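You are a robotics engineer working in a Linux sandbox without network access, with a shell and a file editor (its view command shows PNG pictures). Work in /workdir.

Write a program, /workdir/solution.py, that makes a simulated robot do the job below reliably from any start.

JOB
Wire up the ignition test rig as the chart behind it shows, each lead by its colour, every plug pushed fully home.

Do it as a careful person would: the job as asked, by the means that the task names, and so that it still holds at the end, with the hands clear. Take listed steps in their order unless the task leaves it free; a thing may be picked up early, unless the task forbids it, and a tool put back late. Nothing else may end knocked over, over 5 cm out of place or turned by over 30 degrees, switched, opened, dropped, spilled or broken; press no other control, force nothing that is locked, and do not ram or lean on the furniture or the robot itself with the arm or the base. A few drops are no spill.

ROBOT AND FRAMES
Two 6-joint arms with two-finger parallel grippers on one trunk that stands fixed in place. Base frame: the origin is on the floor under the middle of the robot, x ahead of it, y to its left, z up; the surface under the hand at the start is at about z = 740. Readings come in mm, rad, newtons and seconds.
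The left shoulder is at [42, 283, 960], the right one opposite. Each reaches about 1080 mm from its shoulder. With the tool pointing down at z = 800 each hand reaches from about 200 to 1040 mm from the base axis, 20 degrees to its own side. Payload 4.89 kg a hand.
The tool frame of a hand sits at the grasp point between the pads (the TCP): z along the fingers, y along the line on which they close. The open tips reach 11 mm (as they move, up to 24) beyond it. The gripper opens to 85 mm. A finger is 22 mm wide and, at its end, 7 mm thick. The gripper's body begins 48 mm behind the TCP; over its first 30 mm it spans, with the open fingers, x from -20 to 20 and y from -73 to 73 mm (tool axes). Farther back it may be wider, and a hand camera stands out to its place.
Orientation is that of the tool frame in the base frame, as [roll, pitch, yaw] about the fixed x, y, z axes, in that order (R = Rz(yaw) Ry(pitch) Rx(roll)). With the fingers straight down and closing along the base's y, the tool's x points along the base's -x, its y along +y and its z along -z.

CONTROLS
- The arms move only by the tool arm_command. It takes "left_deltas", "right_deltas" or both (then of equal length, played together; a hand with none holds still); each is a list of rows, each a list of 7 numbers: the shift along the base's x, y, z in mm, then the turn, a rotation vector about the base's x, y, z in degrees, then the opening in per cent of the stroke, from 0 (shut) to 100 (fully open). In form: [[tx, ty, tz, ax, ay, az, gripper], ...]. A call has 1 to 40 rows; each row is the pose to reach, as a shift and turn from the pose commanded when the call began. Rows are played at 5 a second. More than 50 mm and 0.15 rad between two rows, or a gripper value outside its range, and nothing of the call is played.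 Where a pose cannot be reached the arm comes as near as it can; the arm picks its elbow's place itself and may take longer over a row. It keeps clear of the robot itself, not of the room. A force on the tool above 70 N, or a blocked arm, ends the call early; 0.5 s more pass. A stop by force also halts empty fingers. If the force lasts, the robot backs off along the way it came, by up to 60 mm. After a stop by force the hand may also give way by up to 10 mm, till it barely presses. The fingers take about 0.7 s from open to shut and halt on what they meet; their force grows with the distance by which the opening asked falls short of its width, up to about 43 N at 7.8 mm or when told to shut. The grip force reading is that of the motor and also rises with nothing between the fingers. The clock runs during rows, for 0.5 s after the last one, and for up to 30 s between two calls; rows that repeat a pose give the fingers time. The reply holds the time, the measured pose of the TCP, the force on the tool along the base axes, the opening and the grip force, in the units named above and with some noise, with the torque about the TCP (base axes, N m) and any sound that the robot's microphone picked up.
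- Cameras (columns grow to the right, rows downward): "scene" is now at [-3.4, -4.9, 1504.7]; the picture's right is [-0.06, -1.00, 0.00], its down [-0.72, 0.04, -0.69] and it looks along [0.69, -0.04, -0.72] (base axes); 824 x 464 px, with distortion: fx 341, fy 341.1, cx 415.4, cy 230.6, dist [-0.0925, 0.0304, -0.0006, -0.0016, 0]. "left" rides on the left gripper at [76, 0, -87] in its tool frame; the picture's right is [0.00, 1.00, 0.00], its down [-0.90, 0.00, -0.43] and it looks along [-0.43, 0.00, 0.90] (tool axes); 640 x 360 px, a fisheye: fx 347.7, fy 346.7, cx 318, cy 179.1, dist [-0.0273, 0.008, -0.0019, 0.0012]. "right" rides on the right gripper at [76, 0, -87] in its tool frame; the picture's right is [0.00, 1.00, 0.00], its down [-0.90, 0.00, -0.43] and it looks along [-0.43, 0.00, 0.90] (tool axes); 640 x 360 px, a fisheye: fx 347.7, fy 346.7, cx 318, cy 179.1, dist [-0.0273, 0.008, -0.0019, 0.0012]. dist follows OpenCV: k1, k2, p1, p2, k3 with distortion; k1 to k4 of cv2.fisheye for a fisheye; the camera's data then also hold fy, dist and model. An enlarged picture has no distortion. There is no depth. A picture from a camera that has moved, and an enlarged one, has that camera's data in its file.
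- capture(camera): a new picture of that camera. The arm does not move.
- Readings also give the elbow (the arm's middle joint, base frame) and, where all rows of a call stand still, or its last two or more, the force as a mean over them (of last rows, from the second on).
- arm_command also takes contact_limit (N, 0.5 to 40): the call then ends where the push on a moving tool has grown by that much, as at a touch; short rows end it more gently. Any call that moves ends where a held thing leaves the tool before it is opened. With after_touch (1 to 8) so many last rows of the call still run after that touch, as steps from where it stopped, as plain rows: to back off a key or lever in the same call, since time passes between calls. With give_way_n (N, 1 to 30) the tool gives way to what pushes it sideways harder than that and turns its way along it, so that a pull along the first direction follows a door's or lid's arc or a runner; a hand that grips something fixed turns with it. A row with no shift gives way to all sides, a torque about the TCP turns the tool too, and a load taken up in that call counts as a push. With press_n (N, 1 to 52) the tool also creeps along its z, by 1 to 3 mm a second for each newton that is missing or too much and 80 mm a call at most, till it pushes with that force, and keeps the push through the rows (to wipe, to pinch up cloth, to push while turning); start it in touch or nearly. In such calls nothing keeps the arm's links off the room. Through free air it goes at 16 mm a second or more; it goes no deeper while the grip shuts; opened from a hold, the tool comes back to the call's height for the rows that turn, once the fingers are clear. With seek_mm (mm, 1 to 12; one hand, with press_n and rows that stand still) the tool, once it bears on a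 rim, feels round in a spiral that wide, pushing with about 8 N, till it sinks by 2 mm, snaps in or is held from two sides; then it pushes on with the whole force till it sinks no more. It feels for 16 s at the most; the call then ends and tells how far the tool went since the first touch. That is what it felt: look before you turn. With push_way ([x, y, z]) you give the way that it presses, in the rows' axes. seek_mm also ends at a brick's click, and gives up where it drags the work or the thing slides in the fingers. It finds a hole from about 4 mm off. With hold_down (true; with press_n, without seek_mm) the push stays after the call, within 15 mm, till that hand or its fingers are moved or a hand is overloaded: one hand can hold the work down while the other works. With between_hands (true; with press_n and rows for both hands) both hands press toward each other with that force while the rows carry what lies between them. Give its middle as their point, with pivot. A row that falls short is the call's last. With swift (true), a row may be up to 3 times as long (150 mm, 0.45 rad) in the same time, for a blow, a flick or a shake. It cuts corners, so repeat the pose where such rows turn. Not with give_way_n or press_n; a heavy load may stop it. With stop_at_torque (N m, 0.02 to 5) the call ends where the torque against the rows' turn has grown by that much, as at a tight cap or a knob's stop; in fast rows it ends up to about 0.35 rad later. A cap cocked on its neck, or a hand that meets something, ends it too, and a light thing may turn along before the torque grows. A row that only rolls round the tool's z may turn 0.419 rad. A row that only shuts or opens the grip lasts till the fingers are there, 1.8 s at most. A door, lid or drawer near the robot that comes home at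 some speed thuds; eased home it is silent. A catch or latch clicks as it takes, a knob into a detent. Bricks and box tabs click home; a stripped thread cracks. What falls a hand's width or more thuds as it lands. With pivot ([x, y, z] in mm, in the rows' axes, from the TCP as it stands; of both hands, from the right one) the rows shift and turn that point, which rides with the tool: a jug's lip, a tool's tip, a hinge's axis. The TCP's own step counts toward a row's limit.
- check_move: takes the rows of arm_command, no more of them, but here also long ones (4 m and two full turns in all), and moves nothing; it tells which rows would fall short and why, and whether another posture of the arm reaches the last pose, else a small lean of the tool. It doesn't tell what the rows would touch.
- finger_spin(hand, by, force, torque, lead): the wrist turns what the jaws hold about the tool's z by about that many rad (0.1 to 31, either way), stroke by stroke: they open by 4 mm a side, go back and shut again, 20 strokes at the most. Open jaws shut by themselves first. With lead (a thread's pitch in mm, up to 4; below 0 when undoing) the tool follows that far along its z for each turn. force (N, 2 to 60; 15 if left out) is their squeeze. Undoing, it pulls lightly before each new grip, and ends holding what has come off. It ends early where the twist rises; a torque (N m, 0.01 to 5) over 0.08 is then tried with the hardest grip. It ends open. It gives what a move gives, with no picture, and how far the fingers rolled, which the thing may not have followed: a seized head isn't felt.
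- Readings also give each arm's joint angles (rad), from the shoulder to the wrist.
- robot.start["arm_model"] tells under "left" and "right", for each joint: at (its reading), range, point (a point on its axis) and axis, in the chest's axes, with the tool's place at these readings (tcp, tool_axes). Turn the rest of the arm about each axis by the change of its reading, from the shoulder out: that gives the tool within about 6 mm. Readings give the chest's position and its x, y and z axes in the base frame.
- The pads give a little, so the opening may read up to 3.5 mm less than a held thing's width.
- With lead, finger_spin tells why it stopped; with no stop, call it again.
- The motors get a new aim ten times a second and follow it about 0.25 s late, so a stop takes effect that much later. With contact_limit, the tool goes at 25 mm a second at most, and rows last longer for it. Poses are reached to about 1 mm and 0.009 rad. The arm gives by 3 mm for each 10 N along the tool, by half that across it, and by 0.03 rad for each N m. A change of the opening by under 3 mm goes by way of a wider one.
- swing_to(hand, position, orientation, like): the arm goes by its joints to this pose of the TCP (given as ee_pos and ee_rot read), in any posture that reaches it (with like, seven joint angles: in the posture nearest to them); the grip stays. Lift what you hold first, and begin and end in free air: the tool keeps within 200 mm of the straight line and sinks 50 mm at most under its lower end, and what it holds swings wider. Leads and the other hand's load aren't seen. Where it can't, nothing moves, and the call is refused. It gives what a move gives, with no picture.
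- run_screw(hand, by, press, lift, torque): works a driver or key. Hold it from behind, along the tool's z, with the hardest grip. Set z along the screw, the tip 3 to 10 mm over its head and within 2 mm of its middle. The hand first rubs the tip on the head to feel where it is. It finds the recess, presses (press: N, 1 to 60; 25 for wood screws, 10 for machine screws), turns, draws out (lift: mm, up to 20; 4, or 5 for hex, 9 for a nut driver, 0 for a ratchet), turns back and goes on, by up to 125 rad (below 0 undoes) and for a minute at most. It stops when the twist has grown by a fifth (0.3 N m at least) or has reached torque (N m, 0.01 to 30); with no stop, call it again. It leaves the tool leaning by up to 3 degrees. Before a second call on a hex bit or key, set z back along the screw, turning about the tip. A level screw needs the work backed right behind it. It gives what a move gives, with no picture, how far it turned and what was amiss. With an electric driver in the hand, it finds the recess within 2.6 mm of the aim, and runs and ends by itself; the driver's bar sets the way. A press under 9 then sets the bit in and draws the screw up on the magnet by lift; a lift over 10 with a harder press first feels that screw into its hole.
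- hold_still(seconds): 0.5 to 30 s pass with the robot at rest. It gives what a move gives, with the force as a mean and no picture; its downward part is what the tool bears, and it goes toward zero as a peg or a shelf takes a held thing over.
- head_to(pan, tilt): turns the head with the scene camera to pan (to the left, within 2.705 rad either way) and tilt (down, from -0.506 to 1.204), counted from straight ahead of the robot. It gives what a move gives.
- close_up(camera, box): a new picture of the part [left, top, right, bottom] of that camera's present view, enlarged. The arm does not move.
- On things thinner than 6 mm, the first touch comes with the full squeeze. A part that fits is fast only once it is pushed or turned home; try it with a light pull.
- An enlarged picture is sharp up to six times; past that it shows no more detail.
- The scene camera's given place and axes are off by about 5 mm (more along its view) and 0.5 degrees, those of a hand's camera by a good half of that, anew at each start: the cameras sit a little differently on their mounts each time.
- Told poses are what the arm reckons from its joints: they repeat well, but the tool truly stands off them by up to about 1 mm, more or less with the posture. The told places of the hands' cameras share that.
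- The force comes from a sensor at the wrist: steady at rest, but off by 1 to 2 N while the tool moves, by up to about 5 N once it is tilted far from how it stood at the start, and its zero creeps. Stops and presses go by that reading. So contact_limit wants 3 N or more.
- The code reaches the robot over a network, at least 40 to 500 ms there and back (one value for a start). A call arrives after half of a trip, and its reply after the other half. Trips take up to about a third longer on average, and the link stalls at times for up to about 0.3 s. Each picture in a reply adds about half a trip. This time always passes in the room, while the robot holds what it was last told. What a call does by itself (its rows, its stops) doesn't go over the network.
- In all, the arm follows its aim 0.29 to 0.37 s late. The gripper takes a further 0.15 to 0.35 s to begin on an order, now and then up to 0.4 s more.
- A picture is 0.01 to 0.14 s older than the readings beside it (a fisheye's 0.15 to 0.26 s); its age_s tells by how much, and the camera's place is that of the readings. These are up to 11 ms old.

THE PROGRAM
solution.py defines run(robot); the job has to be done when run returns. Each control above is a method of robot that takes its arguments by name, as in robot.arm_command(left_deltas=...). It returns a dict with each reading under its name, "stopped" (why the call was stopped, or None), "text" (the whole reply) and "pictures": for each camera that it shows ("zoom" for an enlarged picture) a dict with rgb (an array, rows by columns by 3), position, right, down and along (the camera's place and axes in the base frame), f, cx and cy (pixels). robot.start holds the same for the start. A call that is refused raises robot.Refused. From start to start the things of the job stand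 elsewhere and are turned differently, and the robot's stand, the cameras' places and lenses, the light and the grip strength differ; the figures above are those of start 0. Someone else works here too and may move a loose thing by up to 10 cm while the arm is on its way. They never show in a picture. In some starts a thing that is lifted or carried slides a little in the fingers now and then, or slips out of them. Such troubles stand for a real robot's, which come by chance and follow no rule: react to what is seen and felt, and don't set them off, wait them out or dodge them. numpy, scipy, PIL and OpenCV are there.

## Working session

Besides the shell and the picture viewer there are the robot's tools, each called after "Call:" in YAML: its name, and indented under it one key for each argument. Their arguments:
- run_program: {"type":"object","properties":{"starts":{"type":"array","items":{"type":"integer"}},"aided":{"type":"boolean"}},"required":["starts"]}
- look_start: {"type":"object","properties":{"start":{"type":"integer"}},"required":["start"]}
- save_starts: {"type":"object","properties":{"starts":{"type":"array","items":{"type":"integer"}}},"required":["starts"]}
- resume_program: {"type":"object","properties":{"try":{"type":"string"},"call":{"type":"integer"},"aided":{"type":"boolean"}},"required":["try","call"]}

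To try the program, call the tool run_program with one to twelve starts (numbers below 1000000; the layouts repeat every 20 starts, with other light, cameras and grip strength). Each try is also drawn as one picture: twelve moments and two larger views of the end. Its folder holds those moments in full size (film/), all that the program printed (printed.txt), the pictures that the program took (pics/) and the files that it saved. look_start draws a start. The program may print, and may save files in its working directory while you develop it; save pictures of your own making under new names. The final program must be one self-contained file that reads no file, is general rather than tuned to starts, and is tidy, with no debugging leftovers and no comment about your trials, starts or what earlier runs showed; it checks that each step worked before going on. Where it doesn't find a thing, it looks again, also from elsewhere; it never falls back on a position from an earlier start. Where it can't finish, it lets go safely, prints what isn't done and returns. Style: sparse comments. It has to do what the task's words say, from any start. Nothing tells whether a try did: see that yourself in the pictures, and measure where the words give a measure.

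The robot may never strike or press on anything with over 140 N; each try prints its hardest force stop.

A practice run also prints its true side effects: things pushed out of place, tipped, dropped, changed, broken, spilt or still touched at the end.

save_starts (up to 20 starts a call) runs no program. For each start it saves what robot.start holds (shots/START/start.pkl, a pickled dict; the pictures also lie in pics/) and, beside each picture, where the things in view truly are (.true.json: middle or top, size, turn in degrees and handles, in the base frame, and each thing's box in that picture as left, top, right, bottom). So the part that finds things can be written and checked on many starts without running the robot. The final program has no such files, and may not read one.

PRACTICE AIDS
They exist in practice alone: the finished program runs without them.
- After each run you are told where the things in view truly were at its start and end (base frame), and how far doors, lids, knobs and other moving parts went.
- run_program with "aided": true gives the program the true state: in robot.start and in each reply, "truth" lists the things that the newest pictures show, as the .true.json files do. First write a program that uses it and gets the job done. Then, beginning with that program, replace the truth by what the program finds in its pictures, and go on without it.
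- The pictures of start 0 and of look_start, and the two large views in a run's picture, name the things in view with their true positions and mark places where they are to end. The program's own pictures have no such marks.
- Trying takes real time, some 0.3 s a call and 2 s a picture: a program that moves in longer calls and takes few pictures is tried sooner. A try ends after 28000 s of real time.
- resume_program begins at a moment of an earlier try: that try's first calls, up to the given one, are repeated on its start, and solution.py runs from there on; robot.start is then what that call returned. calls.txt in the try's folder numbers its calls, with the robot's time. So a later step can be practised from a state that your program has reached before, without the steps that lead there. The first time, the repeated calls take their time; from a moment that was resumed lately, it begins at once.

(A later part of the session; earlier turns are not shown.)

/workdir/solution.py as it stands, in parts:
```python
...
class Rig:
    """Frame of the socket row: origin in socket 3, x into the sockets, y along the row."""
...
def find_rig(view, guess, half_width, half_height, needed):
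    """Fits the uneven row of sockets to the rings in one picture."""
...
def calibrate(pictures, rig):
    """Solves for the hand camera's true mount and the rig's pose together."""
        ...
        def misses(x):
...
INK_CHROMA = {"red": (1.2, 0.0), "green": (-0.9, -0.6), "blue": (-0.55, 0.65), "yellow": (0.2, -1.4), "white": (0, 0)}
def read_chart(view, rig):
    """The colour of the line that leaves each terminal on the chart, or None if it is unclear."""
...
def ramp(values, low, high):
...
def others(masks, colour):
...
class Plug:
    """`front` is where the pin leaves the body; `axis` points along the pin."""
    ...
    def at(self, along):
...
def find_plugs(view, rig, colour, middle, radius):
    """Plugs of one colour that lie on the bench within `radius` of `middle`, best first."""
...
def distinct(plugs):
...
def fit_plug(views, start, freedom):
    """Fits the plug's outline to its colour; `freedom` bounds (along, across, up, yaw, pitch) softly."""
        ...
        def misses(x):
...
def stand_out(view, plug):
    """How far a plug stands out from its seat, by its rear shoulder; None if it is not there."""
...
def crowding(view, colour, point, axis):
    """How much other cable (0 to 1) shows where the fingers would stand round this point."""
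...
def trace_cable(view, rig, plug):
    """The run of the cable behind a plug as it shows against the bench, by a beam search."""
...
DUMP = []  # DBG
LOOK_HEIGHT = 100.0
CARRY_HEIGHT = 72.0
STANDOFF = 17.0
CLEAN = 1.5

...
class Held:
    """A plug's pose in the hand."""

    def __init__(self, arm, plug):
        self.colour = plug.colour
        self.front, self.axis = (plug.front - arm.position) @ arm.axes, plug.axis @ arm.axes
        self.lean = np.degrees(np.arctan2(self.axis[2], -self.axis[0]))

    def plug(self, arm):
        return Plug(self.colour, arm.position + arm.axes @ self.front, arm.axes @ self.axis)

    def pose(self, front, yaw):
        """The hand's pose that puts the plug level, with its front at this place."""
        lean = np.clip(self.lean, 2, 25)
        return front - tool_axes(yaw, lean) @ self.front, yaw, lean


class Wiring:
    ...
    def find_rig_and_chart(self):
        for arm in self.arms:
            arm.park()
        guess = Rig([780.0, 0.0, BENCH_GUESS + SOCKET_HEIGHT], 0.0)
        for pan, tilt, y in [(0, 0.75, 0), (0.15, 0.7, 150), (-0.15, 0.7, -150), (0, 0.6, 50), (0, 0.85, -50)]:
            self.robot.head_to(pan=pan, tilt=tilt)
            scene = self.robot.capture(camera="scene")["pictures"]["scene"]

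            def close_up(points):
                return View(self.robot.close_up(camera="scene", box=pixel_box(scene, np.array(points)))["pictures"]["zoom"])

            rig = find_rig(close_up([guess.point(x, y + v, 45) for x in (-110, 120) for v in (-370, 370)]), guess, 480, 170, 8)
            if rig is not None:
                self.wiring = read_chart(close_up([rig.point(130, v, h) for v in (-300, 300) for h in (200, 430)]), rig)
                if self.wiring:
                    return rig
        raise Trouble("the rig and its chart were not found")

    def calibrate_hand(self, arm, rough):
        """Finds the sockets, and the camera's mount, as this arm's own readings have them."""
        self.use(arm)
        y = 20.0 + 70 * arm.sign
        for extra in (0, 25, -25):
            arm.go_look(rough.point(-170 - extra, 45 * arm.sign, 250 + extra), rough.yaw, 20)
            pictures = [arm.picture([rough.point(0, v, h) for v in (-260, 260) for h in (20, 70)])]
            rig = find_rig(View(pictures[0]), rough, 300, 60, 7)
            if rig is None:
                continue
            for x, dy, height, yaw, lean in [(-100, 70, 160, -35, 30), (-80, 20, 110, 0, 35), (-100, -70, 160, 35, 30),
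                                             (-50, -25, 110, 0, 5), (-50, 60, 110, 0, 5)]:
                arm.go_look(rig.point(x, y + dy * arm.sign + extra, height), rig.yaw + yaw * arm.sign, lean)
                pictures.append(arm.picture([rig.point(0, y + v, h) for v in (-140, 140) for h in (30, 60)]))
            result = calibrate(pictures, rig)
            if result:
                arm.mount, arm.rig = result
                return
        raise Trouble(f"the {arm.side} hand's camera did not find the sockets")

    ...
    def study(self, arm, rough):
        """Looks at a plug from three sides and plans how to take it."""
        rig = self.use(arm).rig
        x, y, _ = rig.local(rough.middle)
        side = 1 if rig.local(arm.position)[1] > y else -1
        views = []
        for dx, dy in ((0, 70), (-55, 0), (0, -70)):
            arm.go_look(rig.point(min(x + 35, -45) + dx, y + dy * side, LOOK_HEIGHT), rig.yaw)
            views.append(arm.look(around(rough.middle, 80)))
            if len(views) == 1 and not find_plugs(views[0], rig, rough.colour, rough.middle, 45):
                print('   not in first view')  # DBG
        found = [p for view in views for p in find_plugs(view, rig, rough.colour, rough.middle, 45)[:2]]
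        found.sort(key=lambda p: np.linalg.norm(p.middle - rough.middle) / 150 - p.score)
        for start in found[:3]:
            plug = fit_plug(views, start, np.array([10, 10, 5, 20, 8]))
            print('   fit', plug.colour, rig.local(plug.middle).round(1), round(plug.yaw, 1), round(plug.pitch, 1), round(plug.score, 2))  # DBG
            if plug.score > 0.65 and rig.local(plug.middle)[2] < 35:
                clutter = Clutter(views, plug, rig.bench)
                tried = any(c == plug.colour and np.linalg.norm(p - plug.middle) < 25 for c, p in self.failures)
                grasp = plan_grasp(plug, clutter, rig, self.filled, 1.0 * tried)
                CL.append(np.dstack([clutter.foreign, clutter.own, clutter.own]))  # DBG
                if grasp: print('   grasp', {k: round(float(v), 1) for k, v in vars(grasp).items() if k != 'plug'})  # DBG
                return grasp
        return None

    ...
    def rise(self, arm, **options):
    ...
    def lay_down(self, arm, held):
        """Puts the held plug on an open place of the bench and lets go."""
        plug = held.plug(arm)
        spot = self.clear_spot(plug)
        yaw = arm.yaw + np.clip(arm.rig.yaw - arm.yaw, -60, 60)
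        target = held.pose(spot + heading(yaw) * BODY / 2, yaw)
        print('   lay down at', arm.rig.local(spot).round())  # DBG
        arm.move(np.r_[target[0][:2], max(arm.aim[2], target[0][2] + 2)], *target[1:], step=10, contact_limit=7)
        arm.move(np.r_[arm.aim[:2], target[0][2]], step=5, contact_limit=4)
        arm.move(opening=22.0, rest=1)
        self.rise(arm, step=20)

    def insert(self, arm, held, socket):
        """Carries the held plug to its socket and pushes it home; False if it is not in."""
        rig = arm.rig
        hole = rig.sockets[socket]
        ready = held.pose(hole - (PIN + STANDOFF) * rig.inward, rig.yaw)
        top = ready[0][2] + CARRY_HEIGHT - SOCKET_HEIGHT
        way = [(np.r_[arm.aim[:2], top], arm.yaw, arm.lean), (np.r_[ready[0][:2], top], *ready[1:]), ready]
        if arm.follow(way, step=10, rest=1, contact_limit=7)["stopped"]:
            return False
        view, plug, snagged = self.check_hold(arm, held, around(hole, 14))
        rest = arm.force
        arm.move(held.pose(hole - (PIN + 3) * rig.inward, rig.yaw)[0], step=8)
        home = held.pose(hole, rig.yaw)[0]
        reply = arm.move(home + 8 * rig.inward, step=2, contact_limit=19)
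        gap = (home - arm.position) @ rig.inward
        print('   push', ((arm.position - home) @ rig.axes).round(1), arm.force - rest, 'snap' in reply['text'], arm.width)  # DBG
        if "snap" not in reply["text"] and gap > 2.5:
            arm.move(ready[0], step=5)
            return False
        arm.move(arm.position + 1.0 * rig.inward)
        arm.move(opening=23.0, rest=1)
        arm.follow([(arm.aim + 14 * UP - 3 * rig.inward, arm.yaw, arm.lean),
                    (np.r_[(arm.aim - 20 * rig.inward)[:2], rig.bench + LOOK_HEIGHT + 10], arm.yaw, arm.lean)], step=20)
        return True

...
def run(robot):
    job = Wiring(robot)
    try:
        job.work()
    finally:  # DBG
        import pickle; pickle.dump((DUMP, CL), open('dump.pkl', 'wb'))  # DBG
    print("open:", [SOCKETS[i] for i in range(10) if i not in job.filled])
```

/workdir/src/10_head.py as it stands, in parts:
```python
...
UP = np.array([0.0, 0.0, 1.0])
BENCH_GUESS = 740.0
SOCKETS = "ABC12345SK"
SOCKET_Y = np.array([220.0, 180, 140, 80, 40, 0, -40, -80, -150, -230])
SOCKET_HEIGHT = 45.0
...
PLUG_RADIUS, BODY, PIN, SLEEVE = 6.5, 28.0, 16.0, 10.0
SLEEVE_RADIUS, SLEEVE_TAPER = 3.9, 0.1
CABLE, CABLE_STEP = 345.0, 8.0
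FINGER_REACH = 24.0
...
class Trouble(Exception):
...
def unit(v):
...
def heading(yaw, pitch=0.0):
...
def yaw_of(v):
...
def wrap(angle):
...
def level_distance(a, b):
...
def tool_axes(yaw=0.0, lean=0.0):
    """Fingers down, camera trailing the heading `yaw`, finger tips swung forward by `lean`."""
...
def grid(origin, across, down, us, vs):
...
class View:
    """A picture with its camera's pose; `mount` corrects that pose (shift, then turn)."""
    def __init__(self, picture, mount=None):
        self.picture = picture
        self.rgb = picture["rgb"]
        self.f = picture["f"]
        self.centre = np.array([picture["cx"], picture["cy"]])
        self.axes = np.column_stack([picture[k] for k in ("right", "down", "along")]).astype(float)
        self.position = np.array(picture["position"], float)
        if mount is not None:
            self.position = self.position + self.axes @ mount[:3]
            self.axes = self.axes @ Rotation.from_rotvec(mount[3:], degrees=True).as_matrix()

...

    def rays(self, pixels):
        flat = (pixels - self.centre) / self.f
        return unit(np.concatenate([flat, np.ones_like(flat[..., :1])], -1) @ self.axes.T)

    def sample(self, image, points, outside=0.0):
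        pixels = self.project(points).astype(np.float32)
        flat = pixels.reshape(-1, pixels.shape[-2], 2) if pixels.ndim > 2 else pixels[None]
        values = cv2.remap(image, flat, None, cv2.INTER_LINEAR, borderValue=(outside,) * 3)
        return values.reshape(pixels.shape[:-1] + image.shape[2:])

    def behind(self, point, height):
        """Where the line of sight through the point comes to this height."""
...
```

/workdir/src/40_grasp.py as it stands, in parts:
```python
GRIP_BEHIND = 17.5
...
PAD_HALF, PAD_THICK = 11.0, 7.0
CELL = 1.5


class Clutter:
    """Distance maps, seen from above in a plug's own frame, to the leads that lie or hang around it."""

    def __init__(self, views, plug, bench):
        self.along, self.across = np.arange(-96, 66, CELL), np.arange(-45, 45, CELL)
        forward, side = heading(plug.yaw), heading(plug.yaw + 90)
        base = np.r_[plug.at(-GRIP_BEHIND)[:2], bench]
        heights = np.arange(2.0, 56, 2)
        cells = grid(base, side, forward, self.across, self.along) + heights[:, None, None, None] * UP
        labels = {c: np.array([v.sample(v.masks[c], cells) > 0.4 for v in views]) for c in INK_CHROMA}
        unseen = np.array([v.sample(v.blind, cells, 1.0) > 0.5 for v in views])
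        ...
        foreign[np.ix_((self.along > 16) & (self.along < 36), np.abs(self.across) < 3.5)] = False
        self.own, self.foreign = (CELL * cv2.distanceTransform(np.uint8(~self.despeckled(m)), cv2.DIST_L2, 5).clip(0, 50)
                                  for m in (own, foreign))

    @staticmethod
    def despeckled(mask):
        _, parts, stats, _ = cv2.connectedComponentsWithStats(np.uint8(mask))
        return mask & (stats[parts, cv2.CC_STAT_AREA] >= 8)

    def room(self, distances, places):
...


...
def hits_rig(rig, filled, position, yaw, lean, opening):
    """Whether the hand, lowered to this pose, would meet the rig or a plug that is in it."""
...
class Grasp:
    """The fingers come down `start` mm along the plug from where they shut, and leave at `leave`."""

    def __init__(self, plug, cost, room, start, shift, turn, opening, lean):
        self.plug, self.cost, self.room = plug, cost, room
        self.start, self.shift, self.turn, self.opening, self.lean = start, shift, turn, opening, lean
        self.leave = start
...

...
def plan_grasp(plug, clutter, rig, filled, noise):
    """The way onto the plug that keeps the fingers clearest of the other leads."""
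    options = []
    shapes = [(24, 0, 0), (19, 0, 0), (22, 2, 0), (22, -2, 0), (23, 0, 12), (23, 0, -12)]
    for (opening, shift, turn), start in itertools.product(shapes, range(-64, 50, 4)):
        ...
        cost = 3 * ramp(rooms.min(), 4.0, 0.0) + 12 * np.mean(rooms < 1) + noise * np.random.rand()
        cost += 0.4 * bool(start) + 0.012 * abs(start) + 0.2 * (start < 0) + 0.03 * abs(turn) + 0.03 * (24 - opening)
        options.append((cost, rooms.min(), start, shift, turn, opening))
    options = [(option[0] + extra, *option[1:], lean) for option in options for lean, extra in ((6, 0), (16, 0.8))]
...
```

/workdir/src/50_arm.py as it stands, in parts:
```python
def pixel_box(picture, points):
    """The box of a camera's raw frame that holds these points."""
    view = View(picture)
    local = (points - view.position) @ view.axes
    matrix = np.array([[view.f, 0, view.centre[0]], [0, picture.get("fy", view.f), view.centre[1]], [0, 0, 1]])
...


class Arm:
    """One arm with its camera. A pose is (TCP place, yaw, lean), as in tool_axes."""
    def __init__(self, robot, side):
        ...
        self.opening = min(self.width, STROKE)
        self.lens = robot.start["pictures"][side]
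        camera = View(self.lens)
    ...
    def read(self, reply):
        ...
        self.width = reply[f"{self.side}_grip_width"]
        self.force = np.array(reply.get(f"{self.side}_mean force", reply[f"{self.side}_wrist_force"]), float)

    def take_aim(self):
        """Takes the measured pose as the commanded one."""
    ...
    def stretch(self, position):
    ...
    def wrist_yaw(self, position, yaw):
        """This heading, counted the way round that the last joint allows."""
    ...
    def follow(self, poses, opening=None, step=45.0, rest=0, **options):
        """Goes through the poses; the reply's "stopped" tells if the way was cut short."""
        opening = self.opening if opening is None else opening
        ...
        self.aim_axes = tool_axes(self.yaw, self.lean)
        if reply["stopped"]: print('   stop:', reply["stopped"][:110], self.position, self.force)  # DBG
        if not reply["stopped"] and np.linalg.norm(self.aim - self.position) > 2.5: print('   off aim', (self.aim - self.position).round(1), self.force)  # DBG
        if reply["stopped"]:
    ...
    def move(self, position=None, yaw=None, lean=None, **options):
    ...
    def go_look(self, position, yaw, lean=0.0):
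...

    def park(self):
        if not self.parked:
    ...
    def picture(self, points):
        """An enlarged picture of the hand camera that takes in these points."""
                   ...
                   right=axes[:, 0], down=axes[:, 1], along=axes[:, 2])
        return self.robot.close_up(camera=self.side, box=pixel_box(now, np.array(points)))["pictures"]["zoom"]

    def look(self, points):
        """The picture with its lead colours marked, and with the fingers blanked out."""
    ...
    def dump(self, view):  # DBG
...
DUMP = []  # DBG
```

View /workdir/pics/a.png

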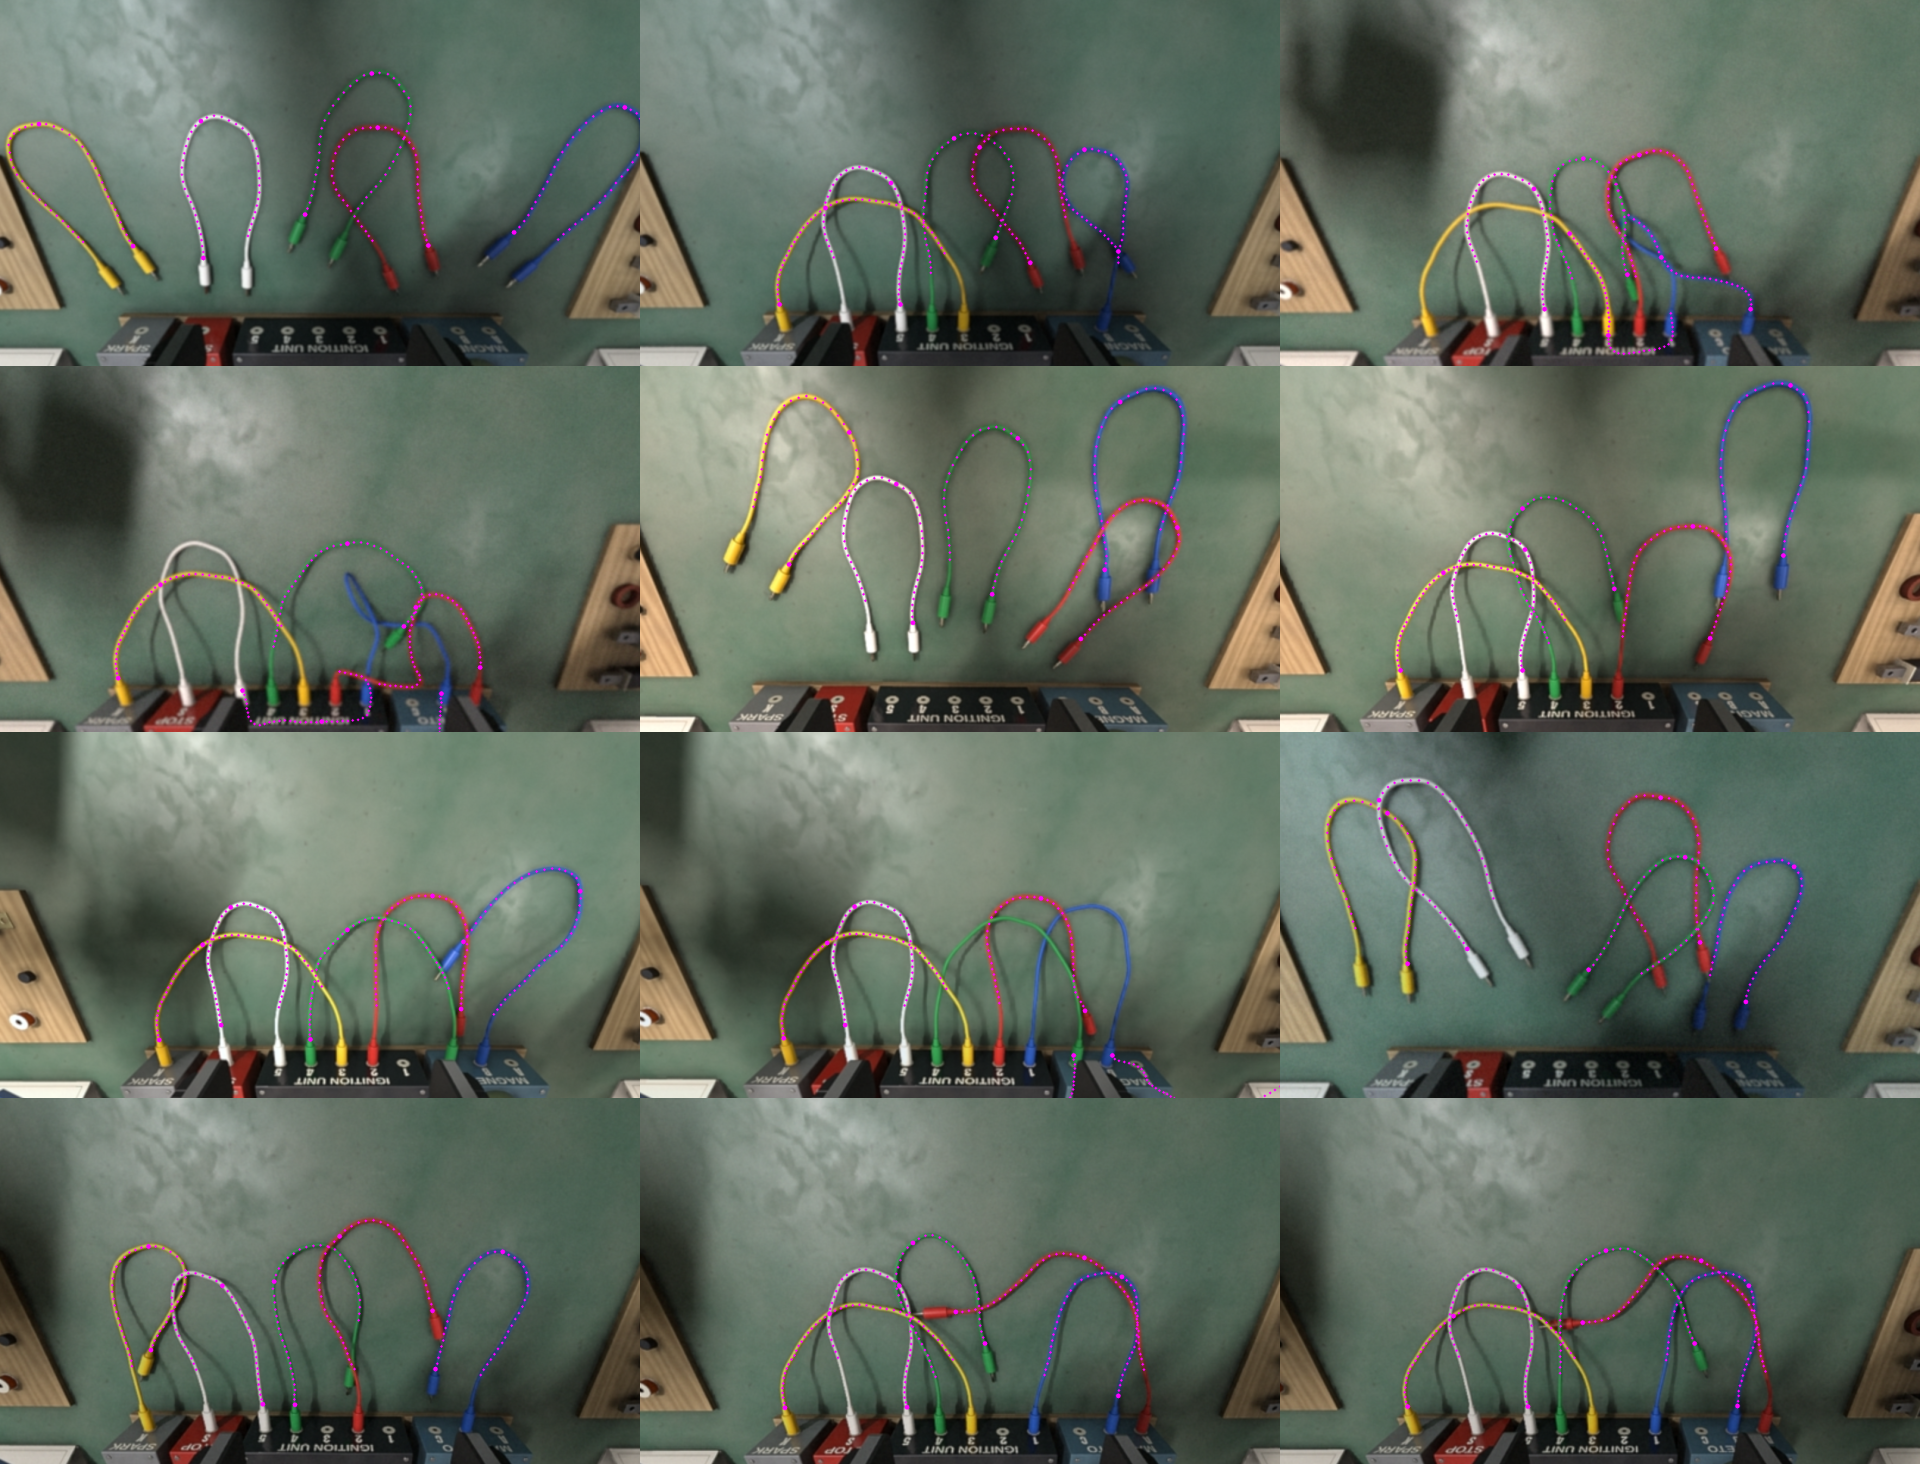

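```bash
cd /workdir; python3 - <<'E'
p='src/10_head.py'; s=open(p).read()
s=s.replace("CABLE, CABLE_STEP = 345.0, 8.0","CABLE, CABLE_STEP = 380.0, 8.0")
a=s.index("    def rays(self"); b=s.index("    def sample(self")
s=s[:a]+s[b:]
s=s.replace("        self.picture = picture\n","        self.picture = picture  # DBG\n")
open(p,'w').write(s)

p='src/40_grasp.py'; s=open(p).read()
s=s.replace('''        self.own, self.foreign = (CELL * cv2.distanceTransform(np.uint8(~self.despeckled(m)), cv2.DIST_L2, 5).clip(0, 50)
                                  for m in (own, foreign))

    @staticmethod
    def despeckled(mask):
        _, parts, stats, _ = cv2.connectedComponentsWithStats(np.uint8(mask))
        return mask & (stats[parts, cv2.CC_STAT_AREA] >= 8)
''','''        self.own, self.foreign = CELL * cells_from(own), CELL * cells_from(foreign)
''')
s=s.replace('''class Clutter:''','''def cells_from(mask):
    """Each cell's distance from the mask, specks left out."""
    _, parts, stats, _ = cv2.connectedComponentsWithStats(np.uint8(mask))
    solid = mask & (stats[parts, cv2.CC_STAT_AREA] >= 8)
    return cv2.distanceTransform(np.uint8(~solid), cv2.DIST_L2, 5).clip(0, 50)


class Clutter:''')
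s=s.replace('''    def __init__(self, plug, cost, room, start, shift, turn, opening, lean):
        self.plug, self.cost, self.room = plug, cost, room
''','''    def __init__(self, plug, cost=0.0, start=0, shift=0, turn=0, opening=OPENING, lean=6):
        self.plug, self.cost = plug, cost
''')
s=s.replace("options.append((cost, rooms.min(), start,","options.append((cost, start,")
s=s.replace("CELL = 1.5\n","OPENING = 24.0\nCELL = 1.5\n")
s=s.replace("shapes = [(24, 0, 0),","shapes = [(OPENING, 0, 0),").replace("0.03 * (24 - opening)","0.03 * (OPENING - opening)")
open(p,'w').write(s)

p='src/50_arm.py'; s=open(p).read()
s=s.replace('''        """Goes through the poses; the reply's "stopped" tells if the way was cut short."""''',
'''        """Goes through the poses. After a stop or a rest, the next move counts from the measured pose."""''')
s=s.replace('''        if reply["stopped"]:
            self.take_aim()''','''        if reply["stopped"] or rest:
            self.take_aim()''')
s=s.replace('''        if reply["stopped"]: print('   stop:', reply["stopped"][:110], self.position, self.force)  # DBG''',
'''        if reply["stopped"] and options.get('contact_limit') != 19: print('   stop:', reply["stopped"][:24], reply["stopped"][30:75], self.rig and self.rig.local(self.position).round(1), self.force)  # DBG''')
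s=s.replace('''        self.force = np.array(reply.get(f"{self.side}_mean force", reply[f"{self.side}_wrist_force"]), float)
''','''        self.force = np.array(reply.get(f"{self.side}_mean force", reply[f"{self.side}_wrist_force"]), float)  # DBG
''')
s=s.replace('''    def park(self):''','''    def rise(self, height, **options):
        self.move(np.r_[self.aim[:2], max(self.aim[2], self.rig.bench + height)], **options)

    def let_go(self, opening=OPENING):
        self.move(opening=opening, rest=1)
        self.rise(LOOK_HEIGHT, step=20)

    def park(self):''')
s="LOOK_HEIGHT = 100.0\n\n\n"+s
open(p,'w').write(s)
E
cat > src/60_task.py <<'E'
CARRY_HEIGHT = 72.0
STANDOFF = 17.0
PUSH_FORCE = 19.0
ARCH_DEPTH = 205.0
WAITING_LINE = -245.0
FARTHEST_BACK = -450.0
ROUNDS = 60


def around(point, radius):
    return point + radius * heading(np.arange(0, 360, 45))


class Held:
    """A plug's pose in the hand."""

    def __init__(self, arm, plug):
        local = (plug.at(-GRIP_BEHIND) - arm.position) @ arm.axes * [1, 0, 1]
        self.colour = plug.colour
        self.axis = heading(arm.yaw, plug.pitch - np.clip(plug.pitch, -1, 1)) @ arm.axes
        self.front = local + GRIP_BEHIND * self.axis
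        self.lean = np.clip(np.degrees(np.arctan2(self.axis[2], -self.axis[0])), 2, 25)

    def plug(self, arm):
        return Plug(self.colour, arm.position + arm.axes @ self.front, arm.axes @ self.axis)

    def pose(self, front, yaw):
        """The hand's pose that puts the plug level, with its front at this place."""
        return front - tool_axes(yaw, self.lean) @ self.front, yaw, self.lean


class Wiring:
    """Finishes one lead before the next, so that the lead in work always lies on top."""

    def __init__(self, robot):
        self.robot = robot
        self.arms = [Arm(robot, "left"), Arm(robot, "right")]
        self.arm = self.arms[0]
        self.wiring = self.overview = self.rig = None
        self.filled, self.checked = set(), False
        self.failures = []
        self.pulls, self.drags, self.misses, self.presses = Counter(), Counter(), Counter(), Counter()

    def use(self, arm):
        if arm is not self.arm:
            self.arm.park()
            self.arm = arm
        return arm

    def arm_for(self, *points):
        def strain(arm):
            far = max(arm.stretch(point) for point in points)
            across = max(-arm.sign * point[1] for point in points)
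            return max(far, 800) + 0.2 * max(across, 0) - 10 * (arm is self.arm)

        return min(self.arms, key=strain)

    def sockets_of(self, colour):
        return [i for i, wanted in enumerate(self.wiring) if wanted == colour]

    def open_sockets(self, colour):
        return [i for i in self.sockets_of(colour) if i not in self.filled]

    def seated(self, rig, colour):
        return [Plug(colour, rig.sockets[i], rig.inward) for i in self.sockets_of(colour) if i in self.filled]

    def tried(self, plug):
        return sum(old.colour == plug.colour and level_distance(old.middle, plug.middle) < 25 for old in self.failures)

    # Looking

    def find_rig_and_chart(self):
        for arm in self.arms:
            arm.park()
        guess = Rig([780.0, 0.0, BENCH_GUESS + SOCKET_HEIGHT], 0.0)
        for pan, tilt, y in [(0, 0.75, 0), (0.15, 0.7, 150), (-0.15, 0.7, -150), (0, 0.6, 50), (0, 0.85, -50)]:
            self.robot.head_to(pan=pan, tilt=tilt)
            scene = self.robot.capture(camera="scene")["pictures"]["scene"]

            def close_up(points):
                return View(self.robot.close_up(camera="scene", box=pixel_box(scene, points))["pictures"]["zoom"])

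            row = close_up([guess.point(x, y + v, 45) for x in (-110, 120) for v in (-370, 370)])
            rig = find_rig(row, guess, 480, 170, 8)
            if rig is not None:
                self.wiring = read_chart(close_up([rig.point(130, v, h) for v in (-300, 300) for h in (200, 430)]), rig)
                if self.wiring:
                    return rig
        raise Trouble("the rig and its chart were not found")

    def calibrate_hand(self, arm, rough):
        """Finds the sockets, and the camera's mount, as this arm's own readings have them."""
        self.use(arm)
        y = 20.0 + 70 * arm.sign
        for extra in (0, 25, -25):
            arm.go_look(rough.point(-170 - extra, 45 * arm.sign, 250 + extra), rough.yaw, 20)
            pictures = [arm.picture([rough.point(0, v, h) for v in (-260, 260) for h in (20, 70)])]
            rig = find_rig(View(pictures[0]), rough, 300, 60, 7)
            if rig is None:
                continue
            for x, dy, height, yaw, lean in [(-100, 70, 160, -35, 30), (-80, 20, 110, 0, 35), (-100, -70, 160, 35, 30),
                                             (-50, -25, 110, 0, 5), (-50, 60, 110, 0, 5)]:
                arm.go_look(rig.point(x, y + dy * arm.sign + extra, height), rig.yaw + yaw * arm.sign, lean)
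                pictures.append(arm.picture([rig.point(0, y + v, h) for v in (-140, 140) for h in (30, 60)]))
            result = calibrate(pictures, rig)
            if result:
                arm.mount, arm.rig = result
                return
        raise Trouble(f"the {arm.side} hand's camera did not find the sockets")

    def survey(self, x, y, height):
        """One look from above, and the loose plugs that it shows."""
        arm, rig = self.arm, self.arm.rig
        arm.go_look(rig.point(x, y + 20 * arm.sign, height), rig.yaw)
        view = arm.look([rig.point(u, y + v, 0) for u in (x - 170, x + 150) for v in (-370, 370)])
        plugs = []
        for colour in filter(self.open_sockets, INK_CHROMA):
            decoys = [view.behind(plug.at(-20), rig.bench + PLUG_RADIUS) for plug in self.seated(rig, colour)]
            for plug in find_plugs(view, rig, colour, rig.point(-150, 0, 0), 460):
                if rig.local(plug.middle)[0] > -500 and all(level_distance(plug.middle, d) > 24 for d in decoys):
                    plugs.append(plug)
        return view, plugs

    def loose_plugs(self):
        """The loose plugs of each unfinished lead; looks from other places while some are missing."""
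        self.overview, plugs = self.survey(-150, np.random.uniform(-30, 30) if self.failures else 0, 270)
        self.rig = self.arm.rig
        places = [(-130, 130, 220), (-130, -130, 220), (-300, 0, 270), (-230, 250, 240), (-230, -250, 240)]
        for place in places + [None]:
            leads = {colour: [p for p in plugs if p.colour == colour][:len(self.open_sockets(colour))]
                     for colour in filter(self.open_sockets, INK_CHROMA)}
            if place is None or all(leads.values()):
                print('survey', len(DUMP), [(p.colour[0], *map(int, self.rig.local(p.middle)[:2]), round(p.yaw)) for l in leads.values() for p in l])  # DBG
                return leads
            self.use(self.arm_for(self.rig.point(*place)))
            plugs = distinct(plugs + self.survey(*place)[1])

    def study(self, arm, rough):
        """Looks at a plug from three sides and plans how to take it."""
        rig = self.use(arm).rig
        x, y, _ = rig.local(rough.middle)
        side = 1 if rig.local(arm.position)[1] > y else -1
        views = []
        for dx, dy in ((0, 70), (-55, 0), (0, -70)):
            arm.go_look(rig.point(min(x + 35, -45) + dx, y + dy * side, LOOK_HEIGHT), rig.yaw)
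            views.append(arm.look(around(rough.middle, 80)))
        found = [p for view in views for p in find_plugs(view, rig, rough.colour, rough.middle, 40)[:2]]
        found.sort(key=lambda p: level_distance(p.middle, rough.middle) / 150 - p.score)
        for start in found[:3]:
            plug = fit_plug(views, start, np.array([10, 10, 5, 20, 8]))
            print('   fit', plug.colour, rig.local(plug.middle).round(1), round(plug.yaw, 1), round(plug.pitch, 1), round(plug.score, 2))  # DBG
            if plug.score > 0.65 and rig.local(plug.middle)[2] < 35:
                clutter = Clutter(views, plug, rig.bench)
                grasp = plan_grasp(plug, clutter, rig, self.filled, min(self.tried(plug), 1))
                if grasp and grasp.cost > 0.05: print('   grasp', {k: round(float(v), 1) for k, v in vars(grasp).items() if k != 'plug'})  # DBG
                return grasp
        return None

    def open_place(self, colour, wish, room, objection):
        """A place on the bench near `wish`, with up to `room` mm to the other leads."""
        rig, view = self.rig, self.overview
        spots = grid(rig.point(0, 0, 0), rig.along, rig.inward, np.arange(-380.0, 380, 2), np.arange(-350.0, -30, 2))
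        free = 2 * cells_from(view.sample(others(view.masks, colour), spots) > 0.4)
        x, y, _ = np.moveaxis(rig.local(spots), -1, 0)
        merit = np.minimum(free, room) - 0.2 * level_distance(spots, wish) - objection(spots)
        merit += 3 * np.random.rand(*x.shape) - 200 * ((x < -290) | (x > -90) | (np.abs(y) > 300))
        return spots.reshape(-1, 3)[merit.argmax()]

    # Moving leads by the cable

    def cable_grip(self, view, rig, plug, run):
        """The clearest piece of cable about `run` mm behind the plug: its run, place and heading."""
        path = trace_cable(view, rig, plug)
        shown = view.sample(view.masks[plug.colour], path)
        options = []
        for k in range(3, len(path) - 3):
            axis = unit(path[k - 1] - path[k + 1])
            yaw = wrap(2 * yaw_of(axis)) / 2
            x, y, _ = rig.local(path[k])
            if abs(k * CABLE_STEP - run) > 80 or shown[k] < 0.4 or shown[:k].mean() < 0.3 or x > -45:
                continue
            if not hits_rig(rig, self.filled, path[k] + (FINGER_REACH - 3) * UP, yaw, 0, OPENING):
                cost = 3 * crowding(view, plug.colour, path[k], axis) + abs(k * CABLE_STEP - run) / 50
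                cost += 1.0 * (abs(y) > 320 and x > -270) + 0.3 * self.drags[plug.colour] * np.random.rand()
                options.append((cost, k * CABLE_STEP, path[k], yaw))
        return min(options, key=lambda option: option[0])[1:] if options else None

    def take_cable(self, plug, run):
        """Shuts the fingers on the plug's cable; gives the run and the place, or None."""
        grip = self.cable_grip(self.overview, self.rig, plug, run)
        if grip is None:
            return None
        arm = self.use(self.arm_for(grip[1]))
        rig = arm.rig
        x, y, _ = rig.local(grip[1])
        arm.go_look(rig.point(min(x + 70, -45), y, 190), rig.yaw)
        grip = self.cable_grip(arm.look(around(grip[1], 200)), rig, plug, run)
        if grip is None:
            return None
        run, point, yaw = grip
        low = np.r_[point[:2], rig.bench + FINGER_REACH]
        arm.follow([(low + 100 * UP, arm.wrist_yaw(low, yaw), 0.0), (low + 50 * UP, arm.wrist_yaw(low, yaw), 0.0)],
                   opening=OPENING, rest=1)
        arm.move(low - 2.5 * UP, step=5, contact_limit=4)
        if arm.position[2] > low[2] + 5:
            arm.let_go()
            return None
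        arm.move(arm.position + 0.6 * UP)
        arm.move(opening=0.0, rest=2)
        print('   cable', len(DUMP), run, rig.local(arm.position).round(1), round(yaw), arm.width, arm.force)  # DBG
        return run, point

    def draw_cable(self, target, turn, lift):
        arm = self.arm
        low = arm.rig.bench + FINGER_REACH
        arm.follow([(arm.aim + lift * UP, arm.yaw, 0.0), (np.r_[target[:2], low + lift], arm.yaw + turn, 0.0),
                    (np.r_[target[:2], low + 2], arm.yaw + turn, 0.0)], step=10, contact_limit=5)
        print('   drawn to', arm.rig.local(arm.position).round(1), round(turn), arm.width)  # DBG
        arm.let_go()

    def pull_back(self, colour, plugs):
        """Draws a waiting lead by its bight to behind where the finished leads hang."""
        print('pull', colour)  # DBG
        self.pulls[colour] += 1
        grip = self.take_cable(plugs[0], CABLE / 2)
        if grip is None:
            return
        rig, ends = self.rig, np.mean([plug.middle for plug in plugs], 0)
        length = level_distance(ends, grip[1])
        y = (SOCKET_Y[self.sockets_of(colour)].mean() + rig.local(ends)[1]) / 2
        place = self.open_place(colour, rig.point(WAITING_LINE, y, 0), 55,
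                                lambda spots: np.abs(rig.local(spots)[..., 0] - WAITING_LINE))
        x, y, _ = rig.local(place)
        turn = np.clip(wrap(rig.yaw - yaw_of(ends - grip[1])), -50, 50)
        self.draw_cable(rig.point(max(x - length, FARTHEST_BACK), y, 0), turn, 15)

    def drag_clear(self, colour, plug):
        """Draws a plug that cannot be gripped, or is hidden, out into the open by its cable."""
        print('drag', colour, plug is not None)  # DBG
        self.drags[colour] += 1
        self.misses[colour] = 0
        mates = self.seated(self.rig, colour)
        grip = self.take_cable(plug, 60) if plug else self.take_cable(mates[0], CABLE - 120) if mates else None
        if grip is None:
            return
        run, point = grip
        slack = CABLE - run if plug else run
        nose = plug.middle - point if plug else self.rig.point(-60, self.rig.local(point)[1], 0) - point
        ahead = unit(nose * [1, 1, 0])

        def objection(spots):
            back = (point + nose - spots) @ ahead
            taut = sum(np.maximum(level_distance(spots - nose, mate.at(-BODY - SLEEVE)) - (slack - 45), 0) for mate in mates)
            beyond = np.maximum(FARTHEST_BACK - self.rig.local(spots - nose)[..., 0], 0)
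            return 0.5 * np.maximum(35 - back, 0) + 2 * taut + 2 * beyond

        self.draw_cable(self.open_place(colour, point + nose - 60 * ahead, 36, objection) - nose, 0.0, 7)

    # Handling plugs

    def refit(self, arm, plug):
        """The plug as a new picture shows it, or None if it is no longer there."""
        again = fit_plug([arm.look(around(plug.middle, 32))], plug, np.array([8, 8, 0.1, 15, 0.3]))
        if again.score < 0.6 or level_distance(again.middle, plug.middle) > 1.5: print('   refit', len(DUMP), (again.middle - plug.middle).round(1), round(again.yaw - plug.yaw, 1), round(again.score, 2))  # DBG
        return again if again.score > 0.45 else None

    def close_in(self, arm, grasp):
        """Brings the open fingers round the plug; False if it moved or something is in the way."""
        bench = arm.rig.bench
        hover = np.r_[grasp.place(bench, grasp.start)[:2], bench + LOOK_HEIGHT]
        arm.move(hover, arm.wrist_yaw(hover, grasp.yaw), grasp.lean, opening=grasp.opening, rest=3)
        plug = self.refit(arm, grasp.plug)
        if plug is None or level_distance(plug.middle, grasp.plug.middle) > 4:
            return False
        grasp.plug = plug
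        low = grasp.place(bench, grasp.start)
        if arm.move(low, step=5, contact_limit=5)["stopped"]:
            if arm.position[2] > low[2] + 3.5:
                return False
            bench += arm.position[2] + 0.8 - low[2]
            arm.move(grasp.place(bench, grasp.start))
        if grasp.start:
            arm.move(grasp.place(bench), step=5, rest=1, contact_limit=6)
            plug = self.refit(arm, grasp.plug)
            if plug is None:
                return False
            grasp.plug = plug
            arm.move(grasp.place(bench), step=5, contact_limit=6)
        return True

    def pick(self, arm, grasp):
        """Shuts the fingers on the plug and on nothing else; None if that did not work."""
        if self.close_in(arm, grasp):
            arm.move(opening=0.0, rest=2)
            held = Held(arm, grasp.plug)
            if not 11.5 < arm.width < 14.2: print('   width', arm.width, arm.force)  # DBG
            if 11.5 < arm.width < 14.2 and self.holds_cleanly(arm, held):
                return held
        arm.let_go(grasp.opening)
        return None

    def holds_cleanly(self, arm, held):
        plug = held.plug(arm)
        view = arm.look(around(plug.middle, 26))
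        top = grid(plug.middle + PLUG_RADIUS * UP, heading(plug.yaw + 90), plug.axis,
                   np.arange(-5.0, 6), np.arange(-12.0, 11))
        own, foreign = (view.sample(mask, top).max(1) > 0.5 for mask in (view.masks[plug.colour], others(view.masks, plug.colour)))
        if own.mean() < 0.9 or foreign.mean() > 0.1: print('   hold', len(DUMP), own.mean().round(2), foreign.mean().round(2))  # DBG
        return foreign.mean() < 0.6

    def lay_down(self, arm, held, near):
        """Puts the held plug on an open place of the bench and lets go."""
        if arm.width > PLUG_RADIUS:
            mates = self.seated(self.rig, held.colour)
            spot = self.open_place(held.colour, near, 36, lambda spots: sum(
                np.maximum(level_distance(spots, mate.front) - 250, 0) for mate in mates))
            yaw = arm.yaw + np.clip(arm.rig.yaw - arm.yaw, -60, 60)
            low, *turned = held.pose(spot + PLUG_RADIUS * UP + heading(yaw) * BODY / 2, yaw)
            top = low[2] + CARRY_HEIGHT - PLUG_RADIUS
            print('   lay down at', arm.rig.local(spot).round())  # DBG
            arm.follow([(np.r_[arm.aim[:2], top], arm.yaw, arm.lean), (np.r_[low[:2], top], *turned)],
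                       step=10, contact_limit=6)
            arm.move(np.r_[arm.aim[:2], low[2] + 1], step=5, contact_limit=4)
        arm.let_go()

    def push(self, arm, held, socket):
        """Pushes straight in till the plug bears; True if it came home."""
        inward = arm.rig.inward
        home = held.pose(arm.rig.sockets[socket], arm.rig.yaw)[0]
        reply = arm.move(arm.aim + ((home - arm.aim) @ inward + 8) * inward, step=2, rest=1, contact_limit=PUSH_FORCE)
        print('   push', ((arm.position - home) @ arm.rig.axes).round(1), arm.force, 'snap' in reply['text'], arm.width)  # DBG
        return arm.width > PLUG_RADIUS and ("snap" in reply["text"] or (home - arm.position) @ inward < 2.5)

    def release(self, arm):
        inward = arm.rig.inward
        arm.move(arm.aim + inward)
        arm.move(opening=OPENING - 1, rest=1)
        arm.follow([(arm.aim + 14 * UP - 3 * inward, arm.yaw, arm.lean),
                    (np.r_[(arm.aim - 20 * inward)[:2], arm.rig.bench + LOOK_HEIGHT + 10], arm.yaw, arm.lean)], step=20)

    def insert(self, arm, held, socket):
        """Carries the held plug to its socket and pushes it home; False if it is not in."""
        rig = arm.rig
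        ready, close = (held.pose(rig.sockets[socket] - (PIN + gap) * rig.inward, rig.yaw) for gap in (STANDOFF, 4))
        top = ready[0][2] + CARRY_HEIGHT - SOCKET_HEIGHT
        way = [(np.r_[arm.aim[:2], top], arm.yaw, arm.lean), (np.r_[ready[0][:2], top], *ready[1:]), ready]
        if arm.follow(way, step=10, rest=1, contact_limit=7)["stopped"] or arm.width < PLUG_RADIUS:
            return False
        arm.look([*around(held.plug(arm).middle, 26), *around(rig.sockets[socket], 14)])  # DBG
        arm.move(*close, step=5, rest=2, contact_limit=8)
        if self.push(arm, held, socket):
            return True
        if arm.width > PLUG_RADIUS:
            reply = arm.move(rest=2, press_n=14, seek_mm=5, push_way=[float(v) for v in rig.inward])
            print('   seek', reply['text'][:300].replace('\n', ' '), rig.local(arm.position).round(1))  # DBG
            if self.push(arm, held, socket):
                return True
        arm.move(arm.aim + (ready[0] - arm.aim) @ rig.inward * rig.inward, step=5)
        return False

    def connect(self, arm, grasp, socket):
        if arm is not self.arm:
            self.use(arm).go_look(grasp.plug.middle + 150 * UP, arm.rig.yaw)
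        held = self.pick(arm, grasp)
        if held is None:
            return False
        if grasp.leave:
            arm.move(arm.aim + grasp.leave * heading(grasp.plug.yaw) + UP, step=5, contact_limit=6)
        if not self.insert(arm, held, socket):
            self.lay_down(arm, held, grasp.plug.middle)
            return False
        self.release(arm)
        return True

    def inspect(self, sockets):
        """Looks closely at these plugs and presses home any that stand out; True if all were home."""
        good = True
        for y in (180, 40, -60, -190):
            group = [i for i in sockets if abs(SOCKET_Y[i] - y) <= 40]
            if not group:
                continue
            arm = self.use(self.arm_for(self.rig.point(0, y, 0)))
            rig = arm.rig
            arm.go_look(rig.point(-25, y, 150), rig.yaw)
            view = arm.look([rig.point(x, y + v, SOCKET_HEIGHT) for x in (-70, 5) for v in (-70, 70)])
            for i in group:
                gap = stand_out(view, Plug(self.wiring[i], rig.sockets[i], rig.inward))
                print('seat', SOCKETS[i], gap and round(gap, 1), end='; ')  # DBG
                if gap is None:
                    self.filled.remove(i)
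                    good = False
                elif gap > 0.7 + 0.5 * self.presses[i]:
                    self.presses[i] += 1
                    good = False
                    held = self.pick(arm, Grasp(Plug(self.wiring[i], rig.sockets[i] - gap * rig.inward, rig.inward)))
                    if held:
                        self.push(arm, held, i)
                        self.release(arm)
        print()  # DBG
        return good

    # Deciding

    def overhangs(self, colour, plug):
        """Whether that lead, once finished, would hang over this plug."""
        x, y, _ = self.rig.local(plug.middle)
        high, low = SOCKET_Y[self.sockets_of(colour)]
        return x > -ARCH_DEPTH and low - 30 < y < high + 30

    def jobs(self, colour, plugs):
        """The lead's plugs, each with its socket, the one that is better taken first in front."""
        rig, sockets, jobs = self.rig, self.open_sockets(colour), []
        for plug in plugs:
            y = rig.local(plug.middle)[1]
            socket = min(sockets, key=lambda i: abs(SOCKET_Y[i] - y))
            cost = 1.3 * crowding(self.overview, colour, plug.at(-GRIP_BEHIND), plug.axis) + self.tried(plug)
            for mate in (p for p in plugs if p is not plug):
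                mate_y = rig.local(mate.middle)[1]
                socket = sockets[int(y < mate_y)]
                cost += 1.5 * ramp((mate_y - SOCKET_Y[socket]) * np.sign(mate_y - y), 40, -20)
                cost += max(level_distance(mate.middle, rig.sockets[socket]) - 230, 0) / 60
            jobs.append((cost, plug, socket))
        return sorted(jobs, key=lambda job: job[0])

    def choose_lead(self, leads):
        """The lead to wire next, and the waiting leads that must first be drawn back."""
        effort, burden = {}, {}
        for colour, plugs in leads.items():
            begun = len(self.open_sockets(colour)) == 1
            effort[colour] = 0.3 * self.jobs(colour, plugs)[0][0] if plugs else 3.0 * (not begun)
            effort[colour] += 0.3 * (self.drags[colour] + self.misses[colour]) - 3 * begun
            if plugs and not begun and self.pulls[colour] < 2:
                x, y, _ = self.rig.local(np.mean([plug.middle for plug in plugs], 0))
                effort[colour] -= x / 500
                burden[colour] = 1 + abs(y - SOCKET_Y[self.sockets_of(colour)].mean()) / 100

        def in_the_way(order):
            return [later for k, later in enumerate(order) if later in burden
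                    and any(self.overhangs(earlier, plug) for earlier in order[:k] for plug in leads[later])]

        best = min(itertools.permutations(leads), key=lambda o: effort[o[0]] + sum(map(burden.get, in_the_way(o))))
        return best[0], in_the_way(best)

    def advance(self):
        leads = self.loose_plugs()
        doubtful = [i for i in self.filled
                    if stand_out(self.overview, Plug(self.wiring[i], self.rig.sockets[i], self.rig.inward)) is None]
        if doubtful and not self.inspect(doubtful):
            return
        colour, in_the_way = self.choose_lead(leads)
        if in_the_way:
            self.pull_back(in_the_way[0], leads[in_the_way[0]])
            return
        jobs, plans = self.jobs(colour, leads[colour]), []
        for _, rough, socket in jobs if self.misses[colour] < 2 else []:
            arm = self.arm_for(rough.middle, self.rig.sockets[socket])
            print('job', colour, SOCKETS[socket], arm.side, round(_, 2), 'pic', len(DUMP))  # DBG
            grasp = self.study(arm, rough)
            if grasp is None:
                self.failures.append(rough)
            elif grasp.cost + ramp(abs(grasp.plug.pitch), 8, 20) < 1.8 + self.drags[colour]:
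                plans.append((arm, grasp, socket))
                break
        if not plans:
            self.drag_clear(colour, jobs[0][1] if jobs else None)
        elif self.connect(*plans[0]):
            self.filled.add(plans[0][2])
            self.drags[colour] = self.misses[colour] = 0
        else:
            print('   FAILED')  # DBG
            self.failures.append(plans[0][1].plug)
            self.misses[colour] += 1

    def work(self):
        rough = self.find_rig_and_chart()
        for arm in self.arms:
            self.calibrate_hand(arm, rough)
        for _ in range(ROUNDS):
            if len(self.filled) < len(SOCKETS):
                self.advance()
            elif self.inspect(range(len(SOCKETS))):
                self.checked = True
                return

    def withdraw(self):
        arm = self.arm
        if arm.opening == 0:
            arm.move(np.r_[arm.aim[:2], arm.rig.bench + FINGER_REACH + 3], step=5, contact_limit=4)
            arm.let_go()
        arm.park()


def run(robot):
    np.random.seed(0)
    job = Wiring(robot)
    try:
        job.work()
    except (Trouble, robot.Refused) as trouble:
        print("Stopped:", trouble)
    finally:  # DBG
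        import pickle; pickle.dump((DUMP, []), open('dump.pkl', 'wb'))  # DBG
    job.withdraw()
    empty = [name for i, name in enumerate(SOCKETS) if i not in job.filled]
    if empty:
        print("Not done: no plug in socket", ", ".join(empty))
    elif not job.checked:
        print("Not done: not every plug was seen to be fully home")
    else:
        print("All ten plugs are home.")
E
sed -i 's/    local = (points - view.position) @ view.axes$/    local = (np.array(points) - view.position) @ view.axes/; s/pixel_box(now, np.array(points))/pixel_box(now, points)/' src/50_arm.py
sed -i 's/^ROUNDS = 60/ROUNDS = 24/' src/60_task.py
cat src/*.py > solution.py; python3 -m pyflakes solution.py 2>/dev/null; python3 -c "import solution"; grep -n "np.array(points)" solution.py
```

```text
344:    return np.array(points)
536:    local = (np.array(points) - view.position) @ view.axes
```

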